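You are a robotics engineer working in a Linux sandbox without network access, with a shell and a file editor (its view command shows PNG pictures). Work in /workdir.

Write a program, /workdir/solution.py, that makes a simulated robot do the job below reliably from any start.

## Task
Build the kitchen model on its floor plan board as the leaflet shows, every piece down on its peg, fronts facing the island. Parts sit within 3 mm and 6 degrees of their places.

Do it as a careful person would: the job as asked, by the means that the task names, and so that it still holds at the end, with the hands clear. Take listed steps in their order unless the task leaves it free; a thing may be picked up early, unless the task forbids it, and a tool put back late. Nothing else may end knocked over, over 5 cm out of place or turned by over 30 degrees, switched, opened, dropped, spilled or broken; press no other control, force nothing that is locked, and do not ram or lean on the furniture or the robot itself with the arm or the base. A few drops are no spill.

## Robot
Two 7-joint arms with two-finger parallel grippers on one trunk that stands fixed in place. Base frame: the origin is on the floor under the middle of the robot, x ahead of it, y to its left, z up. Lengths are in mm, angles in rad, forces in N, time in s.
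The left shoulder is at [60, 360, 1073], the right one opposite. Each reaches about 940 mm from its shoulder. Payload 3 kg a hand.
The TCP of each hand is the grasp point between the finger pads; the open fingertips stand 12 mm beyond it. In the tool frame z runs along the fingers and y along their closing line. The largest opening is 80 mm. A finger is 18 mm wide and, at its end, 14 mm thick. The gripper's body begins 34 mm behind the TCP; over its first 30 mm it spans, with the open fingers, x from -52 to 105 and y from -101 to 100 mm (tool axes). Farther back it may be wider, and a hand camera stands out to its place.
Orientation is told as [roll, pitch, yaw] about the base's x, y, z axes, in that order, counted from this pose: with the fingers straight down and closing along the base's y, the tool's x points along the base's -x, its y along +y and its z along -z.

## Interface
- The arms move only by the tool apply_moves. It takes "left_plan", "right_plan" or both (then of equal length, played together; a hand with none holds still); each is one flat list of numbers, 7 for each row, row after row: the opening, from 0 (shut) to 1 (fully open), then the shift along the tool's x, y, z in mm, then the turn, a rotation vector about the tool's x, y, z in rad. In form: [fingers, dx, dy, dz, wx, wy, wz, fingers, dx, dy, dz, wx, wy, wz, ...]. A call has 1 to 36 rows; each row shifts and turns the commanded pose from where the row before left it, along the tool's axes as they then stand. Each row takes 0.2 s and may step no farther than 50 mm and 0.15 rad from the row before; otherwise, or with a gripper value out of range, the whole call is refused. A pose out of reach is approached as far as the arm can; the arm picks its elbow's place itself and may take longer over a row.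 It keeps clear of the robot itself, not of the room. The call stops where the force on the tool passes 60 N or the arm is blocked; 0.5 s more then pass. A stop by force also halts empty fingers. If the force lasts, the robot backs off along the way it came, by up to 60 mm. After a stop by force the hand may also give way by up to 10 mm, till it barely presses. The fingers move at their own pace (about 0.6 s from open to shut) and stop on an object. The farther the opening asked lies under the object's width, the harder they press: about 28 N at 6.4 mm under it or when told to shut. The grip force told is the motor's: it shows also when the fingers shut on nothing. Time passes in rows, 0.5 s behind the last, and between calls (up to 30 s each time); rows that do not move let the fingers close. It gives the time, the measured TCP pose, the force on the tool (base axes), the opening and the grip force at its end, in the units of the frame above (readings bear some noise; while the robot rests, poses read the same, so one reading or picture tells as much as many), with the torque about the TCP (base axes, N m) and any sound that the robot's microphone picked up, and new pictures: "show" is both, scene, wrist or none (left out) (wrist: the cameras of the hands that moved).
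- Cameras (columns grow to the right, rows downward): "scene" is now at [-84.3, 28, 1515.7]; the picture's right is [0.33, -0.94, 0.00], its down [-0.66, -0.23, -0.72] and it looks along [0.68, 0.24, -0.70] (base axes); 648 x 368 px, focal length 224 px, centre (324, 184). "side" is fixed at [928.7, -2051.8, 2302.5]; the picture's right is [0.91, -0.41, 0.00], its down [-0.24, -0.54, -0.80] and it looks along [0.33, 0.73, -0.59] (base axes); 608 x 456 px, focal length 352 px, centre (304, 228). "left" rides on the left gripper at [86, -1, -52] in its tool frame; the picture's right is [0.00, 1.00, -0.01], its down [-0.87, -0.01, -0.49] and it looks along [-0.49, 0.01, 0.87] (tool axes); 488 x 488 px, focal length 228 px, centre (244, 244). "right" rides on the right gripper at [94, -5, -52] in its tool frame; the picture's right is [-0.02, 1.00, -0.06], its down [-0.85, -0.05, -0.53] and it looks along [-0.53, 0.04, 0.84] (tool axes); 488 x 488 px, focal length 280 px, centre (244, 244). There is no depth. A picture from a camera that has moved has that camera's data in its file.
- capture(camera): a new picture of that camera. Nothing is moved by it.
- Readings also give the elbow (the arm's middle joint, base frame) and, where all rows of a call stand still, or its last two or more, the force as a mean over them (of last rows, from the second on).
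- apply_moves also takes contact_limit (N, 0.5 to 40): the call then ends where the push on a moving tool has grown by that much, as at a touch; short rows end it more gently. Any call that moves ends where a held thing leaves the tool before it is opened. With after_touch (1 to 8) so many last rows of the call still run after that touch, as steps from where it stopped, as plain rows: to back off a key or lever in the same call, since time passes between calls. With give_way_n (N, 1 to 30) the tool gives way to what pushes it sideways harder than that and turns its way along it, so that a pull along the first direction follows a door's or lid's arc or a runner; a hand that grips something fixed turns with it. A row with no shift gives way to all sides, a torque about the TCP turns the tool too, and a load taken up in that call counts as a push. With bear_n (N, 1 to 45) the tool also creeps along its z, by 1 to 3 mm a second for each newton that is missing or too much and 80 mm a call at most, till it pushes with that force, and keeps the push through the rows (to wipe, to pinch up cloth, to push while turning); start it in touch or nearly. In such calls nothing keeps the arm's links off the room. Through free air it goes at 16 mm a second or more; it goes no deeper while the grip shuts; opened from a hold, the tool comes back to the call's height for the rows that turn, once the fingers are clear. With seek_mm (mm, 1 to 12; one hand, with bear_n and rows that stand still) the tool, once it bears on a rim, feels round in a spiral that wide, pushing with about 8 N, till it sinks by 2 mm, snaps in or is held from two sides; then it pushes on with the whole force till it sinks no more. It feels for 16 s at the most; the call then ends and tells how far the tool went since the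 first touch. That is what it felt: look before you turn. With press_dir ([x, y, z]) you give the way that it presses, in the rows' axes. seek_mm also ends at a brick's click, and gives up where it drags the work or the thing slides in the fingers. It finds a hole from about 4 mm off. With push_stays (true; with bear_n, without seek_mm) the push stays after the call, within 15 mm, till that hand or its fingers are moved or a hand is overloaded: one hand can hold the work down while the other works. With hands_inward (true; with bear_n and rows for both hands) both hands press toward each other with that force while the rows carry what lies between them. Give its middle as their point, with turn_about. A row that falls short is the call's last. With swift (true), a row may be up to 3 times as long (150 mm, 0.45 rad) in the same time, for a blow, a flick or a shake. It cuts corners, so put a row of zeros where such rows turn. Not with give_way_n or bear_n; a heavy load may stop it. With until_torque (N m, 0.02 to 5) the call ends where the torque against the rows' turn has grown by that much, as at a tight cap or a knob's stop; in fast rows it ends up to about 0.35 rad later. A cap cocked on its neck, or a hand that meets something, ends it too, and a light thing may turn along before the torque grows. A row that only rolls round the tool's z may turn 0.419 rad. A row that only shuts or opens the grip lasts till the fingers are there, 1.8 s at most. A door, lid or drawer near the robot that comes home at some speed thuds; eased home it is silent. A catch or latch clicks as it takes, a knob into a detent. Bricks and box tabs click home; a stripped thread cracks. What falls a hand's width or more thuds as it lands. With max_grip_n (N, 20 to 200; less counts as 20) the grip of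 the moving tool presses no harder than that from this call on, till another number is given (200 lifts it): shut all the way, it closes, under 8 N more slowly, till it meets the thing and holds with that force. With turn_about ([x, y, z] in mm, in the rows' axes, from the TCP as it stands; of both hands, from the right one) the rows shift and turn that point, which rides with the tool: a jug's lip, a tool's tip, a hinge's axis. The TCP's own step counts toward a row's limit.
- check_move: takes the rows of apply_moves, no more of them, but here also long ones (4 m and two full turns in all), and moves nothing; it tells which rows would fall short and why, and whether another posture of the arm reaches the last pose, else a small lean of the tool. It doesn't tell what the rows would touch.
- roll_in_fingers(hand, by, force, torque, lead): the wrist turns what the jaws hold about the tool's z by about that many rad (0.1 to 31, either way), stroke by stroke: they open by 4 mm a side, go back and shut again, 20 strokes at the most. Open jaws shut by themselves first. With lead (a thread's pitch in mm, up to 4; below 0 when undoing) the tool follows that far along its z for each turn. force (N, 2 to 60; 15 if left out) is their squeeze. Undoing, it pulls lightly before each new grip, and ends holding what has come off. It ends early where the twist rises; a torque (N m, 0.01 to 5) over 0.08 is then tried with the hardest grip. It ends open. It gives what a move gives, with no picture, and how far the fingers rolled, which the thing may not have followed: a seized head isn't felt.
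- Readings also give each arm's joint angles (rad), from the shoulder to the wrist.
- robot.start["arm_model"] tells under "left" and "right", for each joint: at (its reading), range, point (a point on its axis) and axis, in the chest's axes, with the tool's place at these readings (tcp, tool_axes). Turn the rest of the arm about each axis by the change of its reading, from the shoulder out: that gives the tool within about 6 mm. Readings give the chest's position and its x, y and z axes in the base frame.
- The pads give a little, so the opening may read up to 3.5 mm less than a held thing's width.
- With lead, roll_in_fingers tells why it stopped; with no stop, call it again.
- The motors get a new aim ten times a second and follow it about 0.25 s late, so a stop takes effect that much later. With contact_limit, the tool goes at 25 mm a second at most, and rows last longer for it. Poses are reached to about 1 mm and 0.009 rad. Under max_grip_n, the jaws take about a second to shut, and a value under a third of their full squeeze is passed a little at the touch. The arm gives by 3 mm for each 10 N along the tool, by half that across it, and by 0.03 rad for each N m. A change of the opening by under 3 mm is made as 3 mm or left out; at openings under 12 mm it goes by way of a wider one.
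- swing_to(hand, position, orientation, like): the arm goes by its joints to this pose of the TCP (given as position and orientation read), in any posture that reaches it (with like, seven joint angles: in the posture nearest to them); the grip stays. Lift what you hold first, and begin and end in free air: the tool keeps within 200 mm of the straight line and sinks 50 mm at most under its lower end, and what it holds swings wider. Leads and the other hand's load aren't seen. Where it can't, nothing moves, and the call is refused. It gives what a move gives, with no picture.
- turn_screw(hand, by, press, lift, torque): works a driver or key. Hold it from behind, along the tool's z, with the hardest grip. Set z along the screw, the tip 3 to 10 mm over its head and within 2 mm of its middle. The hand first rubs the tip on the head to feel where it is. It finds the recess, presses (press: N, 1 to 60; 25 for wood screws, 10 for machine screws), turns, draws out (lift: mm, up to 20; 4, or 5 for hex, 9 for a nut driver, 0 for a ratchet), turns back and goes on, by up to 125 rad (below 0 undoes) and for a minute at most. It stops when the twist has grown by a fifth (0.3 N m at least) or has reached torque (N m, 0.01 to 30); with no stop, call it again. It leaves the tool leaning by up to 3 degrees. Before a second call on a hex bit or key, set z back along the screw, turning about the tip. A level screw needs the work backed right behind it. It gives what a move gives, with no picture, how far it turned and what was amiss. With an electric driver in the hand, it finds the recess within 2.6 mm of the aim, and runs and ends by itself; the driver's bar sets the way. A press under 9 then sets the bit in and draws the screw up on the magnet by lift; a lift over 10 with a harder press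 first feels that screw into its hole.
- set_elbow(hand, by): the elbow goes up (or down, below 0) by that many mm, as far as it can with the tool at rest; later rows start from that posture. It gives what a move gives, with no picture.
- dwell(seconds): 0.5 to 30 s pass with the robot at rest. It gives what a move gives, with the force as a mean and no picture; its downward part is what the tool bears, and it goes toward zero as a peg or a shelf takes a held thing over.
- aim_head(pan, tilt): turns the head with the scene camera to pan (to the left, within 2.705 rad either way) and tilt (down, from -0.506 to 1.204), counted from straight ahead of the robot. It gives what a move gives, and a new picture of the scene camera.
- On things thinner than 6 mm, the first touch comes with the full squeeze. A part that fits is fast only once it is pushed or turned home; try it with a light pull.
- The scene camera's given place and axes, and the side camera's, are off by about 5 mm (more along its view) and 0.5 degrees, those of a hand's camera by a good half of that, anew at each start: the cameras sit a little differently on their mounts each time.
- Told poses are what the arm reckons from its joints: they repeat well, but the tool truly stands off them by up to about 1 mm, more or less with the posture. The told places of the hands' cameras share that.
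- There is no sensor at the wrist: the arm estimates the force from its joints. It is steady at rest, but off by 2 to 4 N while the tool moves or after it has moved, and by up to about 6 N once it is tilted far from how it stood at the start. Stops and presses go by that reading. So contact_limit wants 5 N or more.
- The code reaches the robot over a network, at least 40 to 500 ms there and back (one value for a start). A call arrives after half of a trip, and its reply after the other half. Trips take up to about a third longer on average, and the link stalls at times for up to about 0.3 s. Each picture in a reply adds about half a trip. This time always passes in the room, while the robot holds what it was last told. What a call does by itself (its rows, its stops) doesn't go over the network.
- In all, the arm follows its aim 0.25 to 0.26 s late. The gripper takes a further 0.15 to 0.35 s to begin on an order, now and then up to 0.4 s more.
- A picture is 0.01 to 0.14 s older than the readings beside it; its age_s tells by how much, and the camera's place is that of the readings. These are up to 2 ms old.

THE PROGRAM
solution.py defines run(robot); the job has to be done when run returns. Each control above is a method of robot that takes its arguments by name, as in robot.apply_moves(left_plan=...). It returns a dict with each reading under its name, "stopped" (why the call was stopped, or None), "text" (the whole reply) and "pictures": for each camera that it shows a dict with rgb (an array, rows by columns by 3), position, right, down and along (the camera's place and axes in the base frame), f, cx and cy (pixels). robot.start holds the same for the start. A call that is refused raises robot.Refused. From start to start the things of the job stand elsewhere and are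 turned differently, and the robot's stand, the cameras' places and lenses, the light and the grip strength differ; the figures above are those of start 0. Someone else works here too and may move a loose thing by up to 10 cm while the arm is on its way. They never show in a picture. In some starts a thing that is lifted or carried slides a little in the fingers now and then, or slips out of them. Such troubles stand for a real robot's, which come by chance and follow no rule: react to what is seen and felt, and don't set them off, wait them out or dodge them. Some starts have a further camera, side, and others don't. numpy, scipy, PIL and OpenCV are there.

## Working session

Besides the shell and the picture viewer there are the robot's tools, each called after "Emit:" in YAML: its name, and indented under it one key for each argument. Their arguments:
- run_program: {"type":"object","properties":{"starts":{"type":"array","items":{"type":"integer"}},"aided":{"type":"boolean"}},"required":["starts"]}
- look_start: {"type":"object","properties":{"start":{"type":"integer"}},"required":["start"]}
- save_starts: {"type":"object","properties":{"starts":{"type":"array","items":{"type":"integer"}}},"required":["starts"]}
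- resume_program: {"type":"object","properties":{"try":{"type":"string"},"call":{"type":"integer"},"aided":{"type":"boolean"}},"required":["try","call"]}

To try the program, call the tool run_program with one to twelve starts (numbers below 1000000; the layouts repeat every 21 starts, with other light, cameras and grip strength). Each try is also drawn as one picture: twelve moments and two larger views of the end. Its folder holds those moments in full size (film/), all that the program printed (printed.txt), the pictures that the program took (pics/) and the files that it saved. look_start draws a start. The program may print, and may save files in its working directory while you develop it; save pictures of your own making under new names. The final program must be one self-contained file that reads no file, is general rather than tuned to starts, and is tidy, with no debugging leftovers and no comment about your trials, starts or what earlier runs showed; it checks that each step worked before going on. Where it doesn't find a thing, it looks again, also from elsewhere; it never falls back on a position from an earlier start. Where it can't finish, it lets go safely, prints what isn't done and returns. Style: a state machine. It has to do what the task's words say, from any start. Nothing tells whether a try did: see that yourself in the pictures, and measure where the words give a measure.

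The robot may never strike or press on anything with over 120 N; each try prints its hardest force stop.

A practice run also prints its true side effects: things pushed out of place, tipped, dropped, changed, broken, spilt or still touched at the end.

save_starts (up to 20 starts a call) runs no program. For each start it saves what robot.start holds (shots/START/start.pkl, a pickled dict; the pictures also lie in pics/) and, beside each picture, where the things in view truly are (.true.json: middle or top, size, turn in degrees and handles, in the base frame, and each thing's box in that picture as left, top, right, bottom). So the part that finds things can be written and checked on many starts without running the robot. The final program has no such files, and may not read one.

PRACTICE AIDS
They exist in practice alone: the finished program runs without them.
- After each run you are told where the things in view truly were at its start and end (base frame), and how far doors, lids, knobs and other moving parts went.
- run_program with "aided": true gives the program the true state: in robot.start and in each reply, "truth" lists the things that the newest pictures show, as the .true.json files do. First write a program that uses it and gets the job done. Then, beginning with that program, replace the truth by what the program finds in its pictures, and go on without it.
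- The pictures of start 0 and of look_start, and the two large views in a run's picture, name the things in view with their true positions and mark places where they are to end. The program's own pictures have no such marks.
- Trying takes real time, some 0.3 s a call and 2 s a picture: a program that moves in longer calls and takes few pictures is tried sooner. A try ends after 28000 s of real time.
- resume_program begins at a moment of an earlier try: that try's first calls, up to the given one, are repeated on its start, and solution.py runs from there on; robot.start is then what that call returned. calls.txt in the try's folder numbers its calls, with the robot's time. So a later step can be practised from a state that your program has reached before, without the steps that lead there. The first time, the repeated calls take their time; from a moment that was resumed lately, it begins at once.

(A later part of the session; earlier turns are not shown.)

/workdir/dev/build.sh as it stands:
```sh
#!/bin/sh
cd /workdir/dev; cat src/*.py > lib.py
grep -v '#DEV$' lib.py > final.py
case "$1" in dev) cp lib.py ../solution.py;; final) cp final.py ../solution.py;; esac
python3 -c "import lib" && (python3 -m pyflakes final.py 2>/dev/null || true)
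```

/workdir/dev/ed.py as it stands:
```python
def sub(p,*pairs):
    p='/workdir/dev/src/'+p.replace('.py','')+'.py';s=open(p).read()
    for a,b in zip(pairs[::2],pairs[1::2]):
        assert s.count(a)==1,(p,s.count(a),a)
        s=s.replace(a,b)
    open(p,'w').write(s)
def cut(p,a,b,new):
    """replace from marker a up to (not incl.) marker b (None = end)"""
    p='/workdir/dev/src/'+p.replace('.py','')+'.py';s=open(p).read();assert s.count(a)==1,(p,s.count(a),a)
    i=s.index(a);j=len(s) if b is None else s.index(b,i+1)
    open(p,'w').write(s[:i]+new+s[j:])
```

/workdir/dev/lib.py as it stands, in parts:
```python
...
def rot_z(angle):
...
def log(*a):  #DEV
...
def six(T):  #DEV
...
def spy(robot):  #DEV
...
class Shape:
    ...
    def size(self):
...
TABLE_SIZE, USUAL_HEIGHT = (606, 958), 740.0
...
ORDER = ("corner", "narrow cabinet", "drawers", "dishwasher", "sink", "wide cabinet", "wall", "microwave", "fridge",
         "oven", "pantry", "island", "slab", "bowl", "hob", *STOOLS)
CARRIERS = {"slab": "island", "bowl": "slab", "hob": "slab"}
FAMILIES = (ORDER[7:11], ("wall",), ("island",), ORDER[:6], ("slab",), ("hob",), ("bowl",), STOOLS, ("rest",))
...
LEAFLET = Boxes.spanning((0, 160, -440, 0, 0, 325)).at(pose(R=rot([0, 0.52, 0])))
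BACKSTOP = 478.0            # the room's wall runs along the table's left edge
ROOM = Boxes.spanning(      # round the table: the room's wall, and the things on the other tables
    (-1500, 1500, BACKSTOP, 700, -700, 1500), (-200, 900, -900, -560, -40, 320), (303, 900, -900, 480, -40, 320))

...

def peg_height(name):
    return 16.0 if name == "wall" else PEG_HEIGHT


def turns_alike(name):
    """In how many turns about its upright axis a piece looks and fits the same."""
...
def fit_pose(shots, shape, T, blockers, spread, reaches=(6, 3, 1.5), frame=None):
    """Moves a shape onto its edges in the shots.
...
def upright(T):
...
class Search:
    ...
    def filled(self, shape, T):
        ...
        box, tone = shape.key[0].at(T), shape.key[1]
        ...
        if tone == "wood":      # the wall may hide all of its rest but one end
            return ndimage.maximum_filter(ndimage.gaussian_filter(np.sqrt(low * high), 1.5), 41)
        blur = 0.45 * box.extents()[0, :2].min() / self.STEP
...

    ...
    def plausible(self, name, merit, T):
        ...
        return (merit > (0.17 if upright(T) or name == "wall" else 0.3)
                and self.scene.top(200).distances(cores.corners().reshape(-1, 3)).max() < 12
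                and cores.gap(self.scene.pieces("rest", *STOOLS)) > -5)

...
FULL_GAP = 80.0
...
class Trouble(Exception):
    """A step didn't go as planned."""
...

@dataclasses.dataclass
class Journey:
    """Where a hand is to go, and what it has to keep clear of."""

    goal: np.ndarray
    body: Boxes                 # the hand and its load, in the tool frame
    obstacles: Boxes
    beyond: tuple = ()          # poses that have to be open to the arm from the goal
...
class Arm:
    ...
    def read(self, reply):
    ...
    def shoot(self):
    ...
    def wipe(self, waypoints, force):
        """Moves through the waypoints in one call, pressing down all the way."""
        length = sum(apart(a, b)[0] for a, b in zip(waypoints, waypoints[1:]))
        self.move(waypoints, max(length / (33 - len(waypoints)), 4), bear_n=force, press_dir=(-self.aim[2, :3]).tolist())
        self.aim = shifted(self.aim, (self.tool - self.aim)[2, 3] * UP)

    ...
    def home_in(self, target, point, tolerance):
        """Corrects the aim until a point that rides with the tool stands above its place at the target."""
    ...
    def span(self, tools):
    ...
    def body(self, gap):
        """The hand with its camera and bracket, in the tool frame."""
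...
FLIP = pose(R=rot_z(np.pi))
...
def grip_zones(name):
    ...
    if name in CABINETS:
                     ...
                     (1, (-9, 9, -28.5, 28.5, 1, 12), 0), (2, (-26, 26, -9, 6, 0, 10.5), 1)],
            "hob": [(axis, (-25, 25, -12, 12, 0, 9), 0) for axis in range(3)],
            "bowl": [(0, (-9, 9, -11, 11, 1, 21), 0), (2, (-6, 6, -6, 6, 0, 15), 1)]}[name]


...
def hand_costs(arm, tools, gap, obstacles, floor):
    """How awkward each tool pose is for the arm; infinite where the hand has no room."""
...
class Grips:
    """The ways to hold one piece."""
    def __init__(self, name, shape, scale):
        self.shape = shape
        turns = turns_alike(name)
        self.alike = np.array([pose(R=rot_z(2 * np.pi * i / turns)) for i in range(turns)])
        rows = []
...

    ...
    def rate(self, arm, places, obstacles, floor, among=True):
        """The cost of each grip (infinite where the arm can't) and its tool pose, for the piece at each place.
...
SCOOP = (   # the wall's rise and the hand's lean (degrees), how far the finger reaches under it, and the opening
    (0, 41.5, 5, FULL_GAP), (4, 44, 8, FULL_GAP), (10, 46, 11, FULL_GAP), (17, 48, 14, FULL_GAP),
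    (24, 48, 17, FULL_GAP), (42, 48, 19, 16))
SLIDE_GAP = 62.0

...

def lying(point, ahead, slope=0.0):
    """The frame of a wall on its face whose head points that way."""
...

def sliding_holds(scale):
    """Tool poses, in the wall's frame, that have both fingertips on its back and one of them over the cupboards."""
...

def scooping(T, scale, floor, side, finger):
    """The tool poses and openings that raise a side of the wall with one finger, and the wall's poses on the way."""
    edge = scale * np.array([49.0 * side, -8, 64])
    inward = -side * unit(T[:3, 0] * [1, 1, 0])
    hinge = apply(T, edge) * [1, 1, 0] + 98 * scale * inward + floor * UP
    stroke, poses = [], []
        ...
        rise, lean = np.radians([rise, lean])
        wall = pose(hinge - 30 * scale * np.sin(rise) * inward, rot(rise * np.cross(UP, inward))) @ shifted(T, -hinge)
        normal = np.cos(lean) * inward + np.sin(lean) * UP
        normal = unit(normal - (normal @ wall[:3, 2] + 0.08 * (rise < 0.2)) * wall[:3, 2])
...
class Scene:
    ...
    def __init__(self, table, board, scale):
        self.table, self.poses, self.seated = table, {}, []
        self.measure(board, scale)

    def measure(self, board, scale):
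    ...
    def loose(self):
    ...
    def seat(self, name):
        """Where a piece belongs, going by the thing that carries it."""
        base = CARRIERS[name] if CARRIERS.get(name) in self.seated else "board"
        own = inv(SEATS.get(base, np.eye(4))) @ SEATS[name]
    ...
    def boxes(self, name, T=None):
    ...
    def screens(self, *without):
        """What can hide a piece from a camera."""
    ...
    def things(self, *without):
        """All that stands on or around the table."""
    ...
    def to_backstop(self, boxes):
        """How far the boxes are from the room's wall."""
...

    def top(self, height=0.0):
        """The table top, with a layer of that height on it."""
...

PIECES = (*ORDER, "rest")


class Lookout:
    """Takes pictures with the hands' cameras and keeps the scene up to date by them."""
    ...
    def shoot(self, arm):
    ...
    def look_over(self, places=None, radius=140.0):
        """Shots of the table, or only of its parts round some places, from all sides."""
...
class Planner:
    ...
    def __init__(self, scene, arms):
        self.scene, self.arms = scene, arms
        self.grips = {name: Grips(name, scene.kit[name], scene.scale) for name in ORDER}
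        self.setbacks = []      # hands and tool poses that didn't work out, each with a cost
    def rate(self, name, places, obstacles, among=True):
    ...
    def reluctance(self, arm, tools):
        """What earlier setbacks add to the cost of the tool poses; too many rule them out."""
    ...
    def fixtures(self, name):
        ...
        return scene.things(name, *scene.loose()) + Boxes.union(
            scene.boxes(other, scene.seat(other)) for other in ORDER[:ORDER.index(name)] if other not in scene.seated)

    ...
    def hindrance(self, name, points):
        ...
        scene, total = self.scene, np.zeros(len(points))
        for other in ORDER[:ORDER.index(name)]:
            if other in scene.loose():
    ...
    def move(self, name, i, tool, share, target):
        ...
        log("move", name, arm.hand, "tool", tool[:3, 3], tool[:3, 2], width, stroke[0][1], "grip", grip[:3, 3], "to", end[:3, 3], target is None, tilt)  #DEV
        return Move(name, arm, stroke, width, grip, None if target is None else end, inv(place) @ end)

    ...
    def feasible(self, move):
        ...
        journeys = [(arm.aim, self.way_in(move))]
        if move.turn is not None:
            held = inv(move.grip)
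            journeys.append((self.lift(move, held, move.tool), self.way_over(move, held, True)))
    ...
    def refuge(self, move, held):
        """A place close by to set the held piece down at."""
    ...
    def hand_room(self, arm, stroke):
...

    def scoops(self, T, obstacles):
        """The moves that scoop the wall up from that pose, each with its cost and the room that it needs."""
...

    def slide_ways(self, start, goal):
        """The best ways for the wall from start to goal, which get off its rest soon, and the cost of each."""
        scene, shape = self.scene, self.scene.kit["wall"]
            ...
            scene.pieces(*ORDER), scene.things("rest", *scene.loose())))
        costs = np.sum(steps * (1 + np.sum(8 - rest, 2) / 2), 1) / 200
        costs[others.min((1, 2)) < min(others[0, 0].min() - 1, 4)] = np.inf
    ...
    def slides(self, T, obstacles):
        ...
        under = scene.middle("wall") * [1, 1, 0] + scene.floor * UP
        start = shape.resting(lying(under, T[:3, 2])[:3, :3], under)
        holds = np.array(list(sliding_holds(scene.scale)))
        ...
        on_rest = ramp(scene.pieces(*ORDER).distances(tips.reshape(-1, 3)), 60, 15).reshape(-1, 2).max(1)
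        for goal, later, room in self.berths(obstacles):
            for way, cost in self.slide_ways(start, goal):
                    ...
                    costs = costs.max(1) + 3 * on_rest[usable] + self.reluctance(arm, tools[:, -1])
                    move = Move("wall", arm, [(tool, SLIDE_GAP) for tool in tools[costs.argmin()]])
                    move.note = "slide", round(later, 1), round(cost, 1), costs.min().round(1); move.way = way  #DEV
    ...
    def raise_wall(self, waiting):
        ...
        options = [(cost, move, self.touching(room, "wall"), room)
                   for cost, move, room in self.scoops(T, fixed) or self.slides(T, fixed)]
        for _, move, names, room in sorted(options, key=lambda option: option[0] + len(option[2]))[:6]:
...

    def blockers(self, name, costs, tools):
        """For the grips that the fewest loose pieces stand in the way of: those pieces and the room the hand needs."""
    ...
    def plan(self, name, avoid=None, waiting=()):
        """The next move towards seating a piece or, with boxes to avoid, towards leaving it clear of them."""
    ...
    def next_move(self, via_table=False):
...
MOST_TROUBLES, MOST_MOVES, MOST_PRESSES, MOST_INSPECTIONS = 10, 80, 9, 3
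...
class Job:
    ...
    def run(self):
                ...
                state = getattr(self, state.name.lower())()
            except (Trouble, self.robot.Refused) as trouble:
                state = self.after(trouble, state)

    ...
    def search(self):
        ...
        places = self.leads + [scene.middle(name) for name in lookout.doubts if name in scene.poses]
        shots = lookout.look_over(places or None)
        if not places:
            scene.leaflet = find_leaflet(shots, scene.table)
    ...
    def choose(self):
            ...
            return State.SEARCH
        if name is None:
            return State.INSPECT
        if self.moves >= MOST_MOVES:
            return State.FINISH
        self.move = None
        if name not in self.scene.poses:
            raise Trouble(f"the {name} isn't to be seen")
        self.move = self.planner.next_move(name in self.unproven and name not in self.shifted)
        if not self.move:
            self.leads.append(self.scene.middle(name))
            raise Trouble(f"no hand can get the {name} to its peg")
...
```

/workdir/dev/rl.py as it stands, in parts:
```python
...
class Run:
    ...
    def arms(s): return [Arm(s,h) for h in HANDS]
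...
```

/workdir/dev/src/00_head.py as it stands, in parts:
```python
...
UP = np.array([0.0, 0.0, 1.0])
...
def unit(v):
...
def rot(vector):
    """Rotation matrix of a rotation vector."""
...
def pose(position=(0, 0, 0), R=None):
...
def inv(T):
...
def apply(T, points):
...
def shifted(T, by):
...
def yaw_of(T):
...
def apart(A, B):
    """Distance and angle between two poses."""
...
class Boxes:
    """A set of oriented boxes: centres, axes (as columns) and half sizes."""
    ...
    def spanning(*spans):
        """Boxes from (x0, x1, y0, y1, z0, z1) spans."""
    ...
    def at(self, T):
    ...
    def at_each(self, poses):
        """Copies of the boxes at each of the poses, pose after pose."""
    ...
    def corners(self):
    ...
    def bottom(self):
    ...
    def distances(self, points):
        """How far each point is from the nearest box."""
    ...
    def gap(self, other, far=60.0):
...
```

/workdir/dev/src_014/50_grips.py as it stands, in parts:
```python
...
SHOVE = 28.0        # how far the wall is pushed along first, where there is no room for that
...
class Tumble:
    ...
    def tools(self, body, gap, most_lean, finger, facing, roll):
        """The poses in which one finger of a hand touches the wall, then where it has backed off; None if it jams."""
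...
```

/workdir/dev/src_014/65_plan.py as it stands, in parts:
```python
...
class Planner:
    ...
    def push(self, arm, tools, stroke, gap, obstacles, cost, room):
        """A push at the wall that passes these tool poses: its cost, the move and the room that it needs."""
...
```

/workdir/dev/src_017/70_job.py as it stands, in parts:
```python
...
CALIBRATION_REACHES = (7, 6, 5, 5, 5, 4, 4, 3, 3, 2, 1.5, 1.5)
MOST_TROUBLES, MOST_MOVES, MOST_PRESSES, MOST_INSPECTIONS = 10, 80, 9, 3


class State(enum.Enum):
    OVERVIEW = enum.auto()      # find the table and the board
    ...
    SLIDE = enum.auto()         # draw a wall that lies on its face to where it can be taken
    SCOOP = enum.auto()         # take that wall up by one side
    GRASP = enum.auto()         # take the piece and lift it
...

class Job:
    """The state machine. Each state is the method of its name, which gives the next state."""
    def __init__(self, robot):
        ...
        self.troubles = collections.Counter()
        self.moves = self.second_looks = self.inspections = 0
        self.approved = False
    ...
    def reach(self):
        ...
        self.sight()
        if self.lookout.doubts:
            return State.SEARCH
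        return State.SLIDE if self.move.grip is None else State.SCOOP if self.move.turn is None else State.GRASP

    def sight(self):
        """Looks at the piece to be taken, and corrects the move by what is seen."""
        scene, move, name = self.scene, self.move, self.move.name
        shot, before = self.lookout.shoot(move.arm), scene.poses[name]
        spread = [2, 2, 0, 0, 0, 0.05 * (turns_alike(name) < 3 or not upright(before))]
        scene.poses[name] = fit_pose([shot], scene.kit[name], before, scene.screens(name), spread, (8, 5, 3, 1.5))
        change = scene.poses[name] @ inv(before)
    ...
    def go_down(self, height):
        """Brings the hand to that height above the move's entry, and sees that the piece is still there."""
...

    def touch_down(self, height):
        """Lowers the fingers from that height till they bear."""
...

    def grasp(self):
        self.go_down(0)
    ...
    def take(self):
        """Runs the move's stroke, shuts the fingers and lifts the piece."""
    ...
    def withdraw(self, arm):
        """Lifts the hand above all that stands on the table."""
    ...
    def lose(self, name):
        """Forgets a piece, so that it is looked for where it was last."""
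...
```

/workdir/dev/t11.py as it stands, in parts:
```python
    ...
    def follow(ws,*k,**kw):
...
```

```bash
cd /workdir/dev; cp -r src src_018; cat > e.py <<'EOF'
from ed import *
sub('15_model','''BACKSTOP = 478.0            # the room's wall runs along the table's left edge
ROOM = Boxes.spanning(      # round the table: the room's wall, and the things on the other tables
    (-1500, 1500, BACKSTOP, 700, -700, 1500),''','''WALL_GAP = 29.0             # between the table's left edge and the room's wall
BACKSTOP = TABLE_SIZE[1] / 2 + WALL_GAP
ROOM = Boxes.spanning(      # round the table: the room's wall, and the things on the other tables
    (-1500, 1500, 478, 700, -700, 1500),''',
'''CARRIERS = {''','''PIECES = (*ORDER, "rest")
CARRIERS = {''',
'''def peg_height(name):''','''def earlier(name):
    return PIECES[:PIECES.index(name)]


def peg_height(name):''')
sub('62_lookout','''PIECES = (*ORDER, "rest")


''','')
sub('35_hunt','''self.scene.top(200).distances(cores.corners().reshape(-1, 3)).max() < 12''','''self.scene.top(200).distances(cores.corners().reshape(-1, 3)).max() < (45 if name == "wall" else 12)''',
'''            return ndimage.maximum_filter(ndimage.gaussian_filter(np.sqrt(low * high), 1.5), 41)''',
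'''            rim = self.MARGIN + 16
            return ndimage.maximum_filter(np.pad(ndimage.gaussian_filter(np.sqrt(low * high), 1.5)[rim:-rim, rim:-rim], rim), 41)''')
sub('40_arm','''        self.move(waypoints, max(length / (33''','''        self.follow(waypoints, max(length / (33''')
sub('50_grips','''    (0, 41.5, 5, FULL_GAP), (4, 44, 8, FULL_GAP), (10, 46, 11, FULL_GAP), (17, 48, 14, FULL_GAP),
    (24, 48, 17, FULL_GAP), (42, 48, 19, 16))
SLIDE_GAP = 62.0''','''    (0, 41.5, -9, FULL_GAP), (0, 41.5, 5, FULL_GAP), (4, 44, 8, FULL_GAP), (10, 46, 11, FULL_GAP),
    (17, 48, 14, FULL_GAP), (24, 48, 17, FULL_GAP), (42, 48, 19, 16))
SHOVE_HEIGHT = 10.0     # of the finger above the table, to push the wall by its side
SLIDE_GAP = 62.0
SLOPE = 0.2             # of a wall that lies on its foot and its cupboards''',
'''def scooping(T, scale, floor, side, finger):
    """The tool poses and openings that raise a side of the wall with one finger, and the wall's poses on the way."""
    edge = scale * np.array([49.0 * side, -8, 64])
    inward = -side * unit(T[:3, 0] * [1, 1, 0])
''','''def scooping(T, scale, floor, inward, finger):
    """The tool poses and openings that raise a side of the wall with one finger, and the wall's poses on the way."""
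    edge = scale * np.array([-49.0 * np.sign(T[:3, 0] @ inward), -8, 64])
''',
'''        wall = pose(hinge - 30 * scale * np.sin(rise) * inward, rot(rise * np.cross(UP, inward))) @ shifted(T, -hinge)
''','''        back = 30 * scale * np.sin(rise)
        dip = (WALL_GAP - back) * np.tan(rise)
        wall = pose(hinge - back * inward - dip * UP, rot(rise * np.cross(UP, inward))) @ shifted(T, -hinge)
''',
'''            "hob": [(axis''','''            "rest": [(1, (-52, 52, -26, 26, 0, 12), 0)],
            "hob": [(axis''')
sub('60_scene','''        self.table, self.poses, self.seated = table, {}, []
''','''        self.table, self.poses, self.seated = table, {}, []
        self.rest_place = None      # where the wall's rest stood before the wall was drawn off it
''',
'''        base = CARRIERS[name] if''','''        if name == "rest":
            return self.rest_place
        base = CARRIERS[name] if''',
'''    def top(self, height=0.0):''','''    def berth(self, point, ahead, slope=SLOPE):
        """The pose of the wall on its face at that point, with its sides along the room's wall."""
        along = self.table[:3, 0] * np.sign(self.table[:3, 0] @ ahead)
        return self.kit["wall"].resting(lying(along, slope), point * [1, 1, 0] + self.floor * UP)

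    def top(self, height=0.0):''')
cut('50_grips','def lying(','def sliding_holds','''def lying(ahead, slope=0.0):
    """The orientation of a wall on its face whose head points that way."""
    along = np.cos(slope) * unit(ahead * [1, 1, 0]) + np.sin(slope) * UP
    across = unit(np.cross(UP, along))
    return np.column_stack([across, np.cross(along, across), along])


''')
s=open('src/70_job.py').read()
i=s.index('class State(');j=s.index('class Job')
state=s[i:j].replace('''    SCOOP = enum''','''    SHOVE = enum.auto()         # push that wall against the room's wall
    SCOOP = enum''').replace('take that wall up','take it up')
open('src/70_job.py','w').write(s[:i]+s[j:])
sub('65_plan','''@dataclasses.dataclass
class Move:
    """One pick and place or, without a grip, a push."""

    name: str
''',state+'''@dataclasses.dataclass
class Move:
    """One pick and place or, without a grip, a push."""

    action: State               # what the hand does once it has reached the piece
    name: str
''',
'''        self.grips = {name: Grips(name, scene.kit[name], scene.scale) for name in ORDER}''',
'''        self.grips = {name: Grips(name, scene.kit[name], scene.scale if name in ORDER else 1) for name in PIECES}''',
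'''for other in ORDER[:ORDER.index(name)] if''','''for other in earlier(name) if''',
'''for other in ORDER[:ORDER.index(name)]:''','''for other in earlier(name):''',
'''return Move(name, arm, stroke,''','''return Move(State.GRASP, name, arm, stroke,''',
'''Move("wall", arm, [(tool, SLIDE_GAP)''','''Move(State.SLIDE, "wall", arm, [(tool, SLIDE_GAP)''',
'''lying(under, T[:3, 2])[:3, :3]''','''lying(T[:3, 2])''',
'''        if move.turn is not None:
            held''','''        if move.action is State.GRASP:
            held''',
'''        costs = np.sum(steps * (1 + np.sum(8 - rest, 2) / 2), 1) / 200''','''        costs = np.sum(steps * (1 + (8 - rest) @ [0.5, 1.5]), 1) / 200''',
'''        """The best ways for the wall from start to goal, which get off its rest soon, and the cost of each."""''',
'''        """The best ways for the wall from start to goal, each with its cost. Its cupboards would drag its rest along."""''')
cut('65_plan','    def scoops(','    def slide_ways','''    def scoop(self, T, finger):
        """The move that scoops the wall up where it lies against the room's wall, and the wall's poses on the way."""
        scene = self.scene
        stroke, poses = scooping(T, scene.scale, scene.floor, scene.table[:3, 1], finger)
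        return Move(State.SCOOP, "wall", self.arms[0], stroke, 16 * scene.scale, inv(poses[-1]) @ stroke[-1][0]), poses

    def shoves(self, T):
        """The moves that push the wall from that pose to be scooped up, each with its cost and the room that it needs."""
        scene, shape, arm, options = self.scene, self.scene.kit["wall"], self.arms[0], []
        way, distance = scene.table[:3, 1], scene.to_backstop(shape.boxes.at(T))
        obstacles = scene.screens(*scene.loose()) + scene.boxes("board") + ROOM[1:].at(scene.table)
        for finger in (-1, 1) if abs(T[:3, 0] @ way) > np.cos(0.16) and distance < 125 else ():
            scoop, poses = self.scoop(scene.berth(apply(T, shape.middle) + distance * way, T[:3, 2]), finger)
            lead = np.min(apply(T, shape.hull) @ way) - np.min(apply(poses[0], shape.hull) @ way) - 3
            stroke = [(shifted(scoop.entry, ahead * way + SHOVE_HEIGHT * UP), FULL_GAP) for ahead in np.linspace(lead, 20, 5)]
            cost = max(hand_costs(arm, tool[None], gap, obstacles, scene.floor - 3)[0] for tool, gap in stroke + scoop.stroke)
            move, room = Move(State.SHOVE, "wall", arm, stroke), shape.boxes.at_each(np.array([T, *poses]))
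            move.note = "scoop", finger, round(distance), round(arm.span(scoop.tool))  #DEV
            if room.gap(obstacles) > 1:
                options.append((cost + distance / 60 + self.reluctance(arm, move.tool) + self.reluctance(arm, scoop.tool),
                                move, room + self.hand_room(arm, stroke + scoop.stroke)))
        return [option for option in options if np.isfinite(option[0])]

    def berths(self):
        """Level poses of the wall from which it can be shoved and scooped up, with the cost and the room of that."""
        scene = self.scene
        for x, distance, head in itertools.product(range(-210, 241, 30), (45, 70, 100), (-1, 1)):
            point = apply(scene.table, (x, BACKSTOP - distance - scene.kit["wall"].size[0] / 2, 0))
            level, resting = (scene.berth(point, head * scene.table[:3, 0], slope) for slope in (0, SLOPE))
            for cost, _, room in sorted(self.shoves(resting), key=lambda option: option[0])[:1]:
                yield level, cost, room

''')
sub('65_plan','self.berths(obstacles)','self.berths()','self.scoops(T, fixed) or','self.shoves(T) or')
sub('70_job','''        return State.SLIDE if self.move.grip is None else State.SCOOP if self.move.turn is None else State.GRASP
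''','''        return self.move.action
''',
'''        if self.lookout.doubts:
            return State.SEARCH
        return self.move.action''','''        return State.SEARCH if self.lookout.doubts else self.move.action''',
'''    def sight(self):
        """Looks at the piece to be taken, and corrects the move by what is seen."""''','''    def sight(self, play=2):
        """Looks at the piece to be taken, which may be off by about that play, and corrects the move by what is seen."""''',
'''spread = [2, 2, 0, 0, 0, 0.05 * (turns_alike(name) < 3 or not upright(before))]
        scene.poses[name] = fit_pose([shot], scene.kit[name], before, scene.screens(name), spread, (8, 5, 3, 1.5))''',
'''spread = [play, play, 0, 0, 0, 0.05 * (turns_alike(name) < 3 or not upright(before))]
        reaches = [reach for reach in (16, 12, 8, 5, 3, 1.5) if reach <= 4 * play]
        scene.poses[name] = fit_pose([shot], scene.kit[name], before, scene.screens(name), spread, reaches)''')
cut('70_job','    def touch_down(','    def grasp(','''    def touch_down(self):
        """Lowers the fingers till they bear."""
        move, arm = self.move, self.move.arm
        arm.follow([shifted(arm.aim, (move.entry[2, 3] - arm.tool[2, 3] - 5) * UP)], 2, rest=0, contact_limit=5)
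        log("stroke touch", bool(arm.stopped), (arm.tool - move.entry)[:3, 3], arm.force); self.lookout.shoot(arm)  #DEV

    def slide(self):
        scene, move, arm = self.scene, self.move, self.move.arm
        self.go_down(scene.boxes("wall").top() + 4 - arm.body(move.opening).at(move.entry).bottom())
        self.touch_down()
        if not self.slides:
            scene.rest_place = scene.poses.get("rest")
        self.planner.setbacks.append((arm.hand, move.tool, 1.5))
        arm.wipe(shifted(arm.aim, -1.5 * UP) @ inv(move.entry) @ move.tools, SLIDE_FORCES[self.slides % len(SLIDE_FORCES)])
        self.slides += 1
        log("stroke wiped", six(inv(move.tool) @ arm.tool), arm.force, "want", apply(move.way[-1], self.scene.kit["wall"].middle), np.degrees(yaw_of(move.way[-1]))); self.lookout.shoot(arm)  #DEV
        arm.move([shifted(arm.aim, 12 * UP)], 3)
        self.withdraw(arm)
        self.leads.append(move.tool[:3, 3])
        self.lose("wall")
        return State.SEARCH

    def shove(self):
        scene, arm, way = self.scene, self.move.arm, self.scene.table[:3, 1]
        self.go_down(0)
        ahead = (self.move.tool - arm.tool)[:3, 3] @ way
        arm.move([shifted(arm.aim, max(ahead - 30, 0) * way)], 5, rest=0, contact_limit=10)
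        if arm.follow([shifted(arm.aim, 42 * way)], 2, rest=0, contact_limit=9):
            raise Trouble("the wall hasn't met the room's wall")
        log("stroke push", (arm.tool - self.move.tool)[:3, 3] @ way + 14, arm.force); self.lookout.shoot(arm)  #DEV
        finger, middle = np.sign(arm.tool[2, 1]), scene.middle("wall")
        ahead = (apply(arm.tool, (0, -finger * FULL_GAP / 2, 12)) - middle) @ way + scene.kit["wall"].size[0] / 2
        scene.poses["wall"] = scene.berth(middle + ahead * way, scene.poses["wall"][:3, 2])
        self.move = self.planner.scoop(scene.poses["wall"], finger)[0]
        arm.move([shifted(arm.aim, -6 * way)], 3)
        return State.SCOOP

    def scoop(self):
        move, arm = self.move, self.move.arm
        self.sight(4)
        arm.home_in(shifted(move.entry, SHOVE_HEIGHT * UP), np.zeros(3), 0.7)
        self.touch_down()
        arm.move([shifted(arm.aim, 0.4 * UP)])
        self.take()
        arm.move([shifted(arm.aim, -50 * self.scene.table[:3, 1])], 8)
        move.target = self.planner.refuge(move, self.held)
        return State.CARRY

''')
sub('70_job','''MOST_TROUBLES,''','''SLIDE_FORCES = (7, 11, 15)
MOST_TROUBLES,''','''self.moves = self.second_looks =''','''self.moves = self.slides = self.second_looks =''')
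EOF
python3 e.py; sh build.sh; cat t25.py; cat par.sh; sed -n 1,80p t11.py
```

```text
from t24 import *
LOG[0]=sys.stdout
ims=[]
for s in [int(x) for x in sys.argv[1:]]:
    S,arms=scene_of(s);P=Planner(S,arms)
    for n in ORDER[:6]: S.poses[n]=S.seat(n);S.seated.append(n)
    T=S.poses['wall'];print('==',s,face_down(T),T[:3,3],T[:3,2],T[2,0].round(2))
    c=S.middle('wall')-[90,-20,0]
    for k in range(6):
        t=time.time();m=P.plan('wall');print('  time',round(time.time()-t,1), m and m.name, m and P.feasible(m))
        if not m: ims.append(topview(S,c,tag=f'{s} none'));break
        if m.name!='wall': S.poses[m.name]=m.target;continue
        a=m.arm
        if m.grip is None:
            ex=[(S.kit['wall'].boxes.at(w),(255,150,150)) for w in m.way[3::3]]+[(a.body(SLIDE_GAP)[:2].at(t),(0,0,0)) for t in (m.entry,m.tool)]
            ims.append(topview(S,c,ex,tag=f'{s} slide'))
            print('  entry',six(m.entry),m.entry[:3,2],'tip z',a.body(SLIDE_GAP)[:2].at(m.entry).bottom()-S.floor)
            w=m.way[-1];p=apply(w,S.kit['wall'].middle)*[1,1,0]+S.floor*UP
            S.poses['wall']=S.kit['wall'].resting(lying(p,w[:3,2],0.2)[:3,:3],p)
        else:
            ex=[(a.body(g).at(t),(0,0,0)) for t,g in (m.stroke[0],m.stroke[-1])]
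            ims.append(topview(S,c,ex,tag=f'{s} scoop'));break
mos(ims,'/tmp/m.png',4,1)
#!/bin/sh
export OMP_NUM_THREADS=1 OPENBLAS_NUM_THREADS=1
(timeout 570 python3 $1 1 2 3 4 5 6 7 8 9 10 > /tmp/a.txt 2>&1 &  timeout 570 python3 $1 12 13 14 15 16 17 18 19 20 21 > /tmp/b.txt 2>&1; wait); cat /tmp/a.txt /tmp/b.txt | grep -v '^  File "/nix' | cut -c1-${2:-400}
from ds import *
def scene_of(s):
    d=load(s);B,sc,m=pickle.load(open(f'/workdir/data/cal{s}.pkl','rb'))
    S=Scene(TT[s],B,sc);S.poses=pickle.load(open(f'/workdir/data/poses{s}.pkl','rb'));S.leaflet=pickle.load(open(f'/workdir/data/leaf{s}.pkl','rb'))
    for n,T in true_poses(d['truth'].values(),sc).items():
        if n in ORDER[:-2] or n=='rest': T[2,3]=S.floor;S.poses[n]=T
    arms=[Arm(Rb(d),h) for h in HANDS]
    for a in arms:
        q=np.array([0,-0.87,0,2.13,0,1.89,0.]);a.joints=a.track(q,a.sweep(a.chain(q)[0],a.home),Boxes())[-1];a.aim=a.tool=a.home
    return S,arms
N=collections.Counter()
def fake(a):
    def follow(ws,*k,**kw):
        for w in ws:
            for t in a.sweep(a.aim,w):
                q=a.solve(a.joints,t)
                if q is None: N['limit']+=1
                else: a.joints=q
            a.aim=a.tool=w
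        return True
    def tp(q): N['swings']+=int(np.ceil(np.abs(q-a.joints).max()/.4-.15));a.joints=q
    a.follow=follow;a.take_posture=tp;a.confirms=lambda w:True
if __name__=='__main__':
  LOG[0]=open('/tmp/t11_%s.log'%sys.argv[1],'w')
  for s in [int(x) for x in sys.argv[1:]]:
    S,arms=scene_of(s);P=Planner(S,arms);L=Lookout(S,arms);L.shoot=lambda a:0;out=[];t=time.time();log('=====',s);N.clear();WHY.clear()
    for a in arms: fake(a)
    v=L.visit
    def visit(*a): ok=v(*a);N['visit',ok]+=1;return ok
    L.visit=visit;L.look_over()
    for k in range(45):
        if len(S.seated)==17: break
        n=ORDER[len(S.seated)]
        m=P.next_move()
        out+=['x']*len(P.setbacks);P.setbacks=[]
        if not m: out.append(n.upper()+'!!');S.poses[n]=S.seat(n);S.seated.append(n);continue
        a=m.arm
        try:
            L.make_way_for(a);a.travel(P.way_in(m));a.follow(m.tools)
            if m.grip is not None:
                h=inv(m.grip);a.follow([P.lift(m,h,a.aim)])
                if m.turn is None: m.target=P.refuge(m,h)
                a.travel(P.way_over(m,h,True));a.follow([P.goal(m,h)])
        except Trouble as e: out.append('[%s]'%e)
        a.follow([a.within_reach(shifted(a.aim,max(0,S.rise_to_clear(a.body(80).at(a.aim)))*UP))])
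        if m.grip is None:
            w=m.way[-1];p=apply(w,S.kit['wall'].middle)*[1,1,0]+S.floor*UP
            S.poses['wall']=S.kit['wall'].resting(lying(p,w[:3,2],0.2)[:3,:3],p);out.append('SLIDE');continue
        tl=len(m.stroke)>1
        if m.target is None: S.poses[n]=S.seat(n);S.seated.append(n);out+=[n[:4]+'~']*int(tl)
        else: S.poses[m.name]=m.target;out.append(m.name[:4]+'~'*int(tl)+('' if m.name==n else '<'+n[:3]))
    print(s,k,round(time.time()-t),' '.join(out),dict(N),{int(k):v for k,v in WHY.items()},flush=True)
```

```bash
cd /workdir/dev; cat > e.py <<'EOF'
from ed import *
sub('50_grips','''        turns = turns_alike(name)
''','''        turns, scale = (turns_alike(name), scale) if name in ORDER else (1, 1)
''')
sub('65_plan','scene.scale if name in ORDER else 1)','scene.scale)',
'''    def blockers(self''','''    def put_back(self):
        """The move that returns the wall's rest to its place, if it has been dragged along."""
        now, place = self.scene.poses.get("rest"), self.scene.rest_place
        if now is None or place is None:
            return None
        place = min(place, place @ FLIP, key=lambda T: apart(now, T)[1])
        distance, angle = apart(now, place)
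        log("rest off", distance, angle)  #DEV
        (picks, tools), (ends, _) = (self.rate("rest", [T], self.scene.things("rest")) for T in (now, place))
        if (distance < 30 and angle < 0.3) or not np.isfinite(picks + ends).any():
            return None
        i = (picks + ends).argmin()
        return self.move("rest", i, tools[0, i], 0, place)

    def blockers(self''')
sub('70_job','''        if name is None:
            return State.INSPECT
        if self.moves >= MOST_MOVES:
            return State.FINISH
        self.move = None
        if name not in''','''        if self.moves >= MOST_MOVES:
            return State.FINISH
        self.move = None
        if name is None:
            self.move = self.planner.put_back() if self.troubles[None] < 2 else None
            self.moves += 1
            return State.REACH if self.move else State.INSPECT
        if name not in''',
'''            except (Trouble, self.robot.Refused) as trouble:
''','''            except Exception as trouble:
                if not isinstance(trouble, Trouble): import traceback; log("CRASH", traceback.format_exc())  #DEV
''',
'''        shots = lookout.look_over(places or None)
''','''        shots = lookout.look_over(places or None) or lookout.look_over()
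''')
EOF
python3 e.py; sh build.sh; sed -i 's/S.kit\[.wall.\].resting(lying(p,w\[:3,2\],0.2)\[:3,:3\],p)/S.berth(p,w[:3,2])/' t25.py t11.py
python3 - <<'EOF'
s=open('/workdir/dev/t25.py').read()
s=s.replace("if m.grip is None:","if m.action is State.SLIDE:")
open('/workdir/dev/t25.py','w').write(s)
s=open('/workdir/dev/t11.py').read()
s=s.replace("            if m.grip is not None:","            if m.action is State.SHOVE:\n                T=S.poses['wall'];S.poses['wall']=S.berth(S.middle('wall')+S.to_backstop(S.boxes('wall'))*S.table[:3,1],T[:3,2]);m=P.scoop(S.poses['wall'],np.sign(m.tool[2,1]))[0];a.follow(m.tools)\n            if m.grip is not None:")
s=s.replace("if m.turn is None: m.target","if m.turn is None: a.follow([shifted(a.aim,-50*S.table[:3,1])]);m.target")
open('/workdir/dev/t11.py','w').write(s)
EOF
export OMP_NUM_THREADS=1; (python3 t25.py 1 5 8 > /tmp/a.txt 2>&1; cp /tmp/m.png /tmp/m1.png) & sleep 1; sed 's#/tmp/m.png#/tmp/m2.png#' t25.py > t25b.py; python3 t25b.py 13 14 20 21 > /tmp/b.txt 2>&1; wait; cat /tmp/a.txt /tmp/b.txt | cut -c1-200
```

```text
== 1 True [867.68 333.72 787.23] [-0.21  0.97 -0.14] -0.01
tipping 7.878 ('slide', np.float64(2.9), np.float64(2.7), np.float64(2.3)) ('fridge',)
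route fridge 0.308 5.341
move fridge left tool [681.   326.   847.01] [ 0.  0. -1.] 55.133 72.133 grip [ 0.    0.   98.01] to [ 636.41 -100.38  749.  ] False 0.0
  time 6.3 fridge True
tipping 7.878 ('slide', np.float64(2.9), np.float64(2.7), np.float64(2.3)) ()
  time 5.8 wall True
  entry [880.6  403.99 795.81 -15.27 142.07   5.15] [ 0.59  0.13 -0.8 ] tip z 31.80738586186419
tipping 2.877 ('scoop', 1, 45, 654) ()
  time 0.0 wall True
== 5 True [898.84 523.94 749.78] [-0.93  0.36  0.07] 0.0
tipping 6.495 ('slide', np.float64(3.6), np.float64(0.3), np.float64(2.5)) ()
  time 4.3 wall True
  entry [ 846.94  572.69  778.26 -126.33  -86.92  -42.57] [ 0.22  0.57 -0.8 ] tip z 31.257359735754676
tipping 3.619 ('scoop', 1, 70, 684) ()
  time 0.0 wall True
== 8 True [905.49 524.   752.36] [ 0.02 -0.98  0.2 ] -0.09
tipping 10.411 ('slide', np.float64(3.4), np.float64(3.3), np.float64(3.7)) ()
  time 2.9 wall True
  entry [ 879.84  460.39  785.46 -170.15   -2.04  -57.33] [ 0.61  0.01 -0.8 ] tip z 30.46342380430451
tipping 3.441 ('scoop', 1, 45, 707) ()
  time 0.0 wall True
== 13 True [646.8  286.96 757.79] [-0.16  0.97  0.19] 0.13
tipping 6.022 ('slide', np.float64(4.1), np.float64(1.8), np.float64(0.1)) ()
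  time 6.4 wall True
  entry [ 661.32  346.11  785.54   14.51 -179.41   -0.  ] [-0.  0. -1.] tip z 28.54108102300779
tipping 4.128 ('scoop', 1, 100, 581) ()
  time 0.0 wall True
== 14 True [821.   395.68 749.4 ] [-0.13  0.99  0.04] 0.0
tipping 4.761 ('slide', np.float64(3.9), np.float64(0.5), np.float64(0.4)) ()
  time 4.6 wall True
  entry [ 809.95  479.34  773.14  100.02 -149.65   -0.  ] [-0.  0. -1.] tip z 31.142482171555002
tipping 3.893 ('scoop', 1, 100, 666) ()
  time 0.0 wall True
== 20 True [690.81 302.55 767.41] [0.17 0.99 0.04] 0.0
tipping 4.855 ('slide', np.float64(4.0), np.float64(0.7), np.float64(0.1)) ('island',)
route island 0.612 8.483
move island left tool [714.   449.   786.17] [-0.  0. -1.] 41.611 52.292 grip [-0.    0.   36.17] to [611.73 462.58 750.  ] False 0.0
  time 7.2 island True
tipping 4.855 ('slide', np.float64(4.0), np.float64(0.7), np.float64(0.1)) ()
  time 6.4 wall True
  entry [705.36 388.56 790.37 137.49 116.18   0.  ] [ 0. -0. -1.] tip z 28.37120359013386
tipping 4.031 ('scoop', 1, 100, 557) ()
  time 0.0 wall True
== 21 True [752.41 427.64 778.48] [ 0.81 -0.57 -0.14] -0.01
tipping 21.898 ('slide', np.float64(3.6), np.float64(13.7), np.float64(4.6)) ('microwave', 'oven', 'pantry')
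route microwave 2.637 6.931
move microwave left tool [690.96 632.78 836.97] [ 0.09  0.49 -0.87] 29.15 37.375 grip [-0.22  0.   99.97] to [593.53 506.58 737.  ] False 0.0
  time 5.0 microwave True
tipping 21.898 ('slide', np.float64(3.6), np.float64(13.7), np.float64(4.6)) ('oven', 'pantry')
route oven 0.261 9.102
move oven left tool [704.   479.   825.44] [ 0.  0. -1.] 34.009 51.009 grip [ 0.    0.   88.44] to [618.53 314.98 737.  ] False 0.0
  time 4.9 oven True
tipping 21.898 ('slide', np.float64(3.6), np.float64(13.7), np.float64(4.6)) ('pantry',)
route pantry 0.438 10.944
move pantry left tool [741.   589.   825.44] [ 0.  0. -1.] 24.292 41.292 grip [ 0.    0.   88.44] to [653.43  -1.55 737.  ] False 0.0
  time 4.3 pantry True
tipping 21.898 ('slide', np.float64(3.6), np.float64(13.7), np.float64(4.6)) ()
  time 4.0 wall True
  entry [ 786.47  378.08  780.42 -150.6   -77.8   -25.08] [ 0.19  0.26 -0.95] tip z 29.150173014377174
tipping 3.571 ('scoop', 1, 70, 687) ()
  time 0.0 wall True
```

```bash
cd /workdir/dev; cat > exp3.py <<'EOF'

CAP = 1150
class Test(Job):
    forced = False
    def choose(self):
        if self.lookout.doubts or self.leads:
            return State.SEARCH
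        self.move = None
        if 'wall' not in self.scene.poses:
            return State.FINISH
        if 'wall' in self.scene.seated:
            self.move = self.planner.put_back()
            if not self.move and not self.forced and 'rest' in self.scene.poses:
                self.scene.rest_place = self.scene.poses['rest'] @ pose(R=rot_z(0.31))
                self.move = self.planner.put_back()
            self.forced = True
        else:
            self.planner.proposal = lambda via: self.planner.plan('wall')
            self.move = self.planner.next_move()
        return State.REACH if self.move else State.FINISH
def run(robot):
    Test(spy(robot)).run()
EOF
cat lib.py exp3.py > ../solution.py
```

```text
(no output)
```

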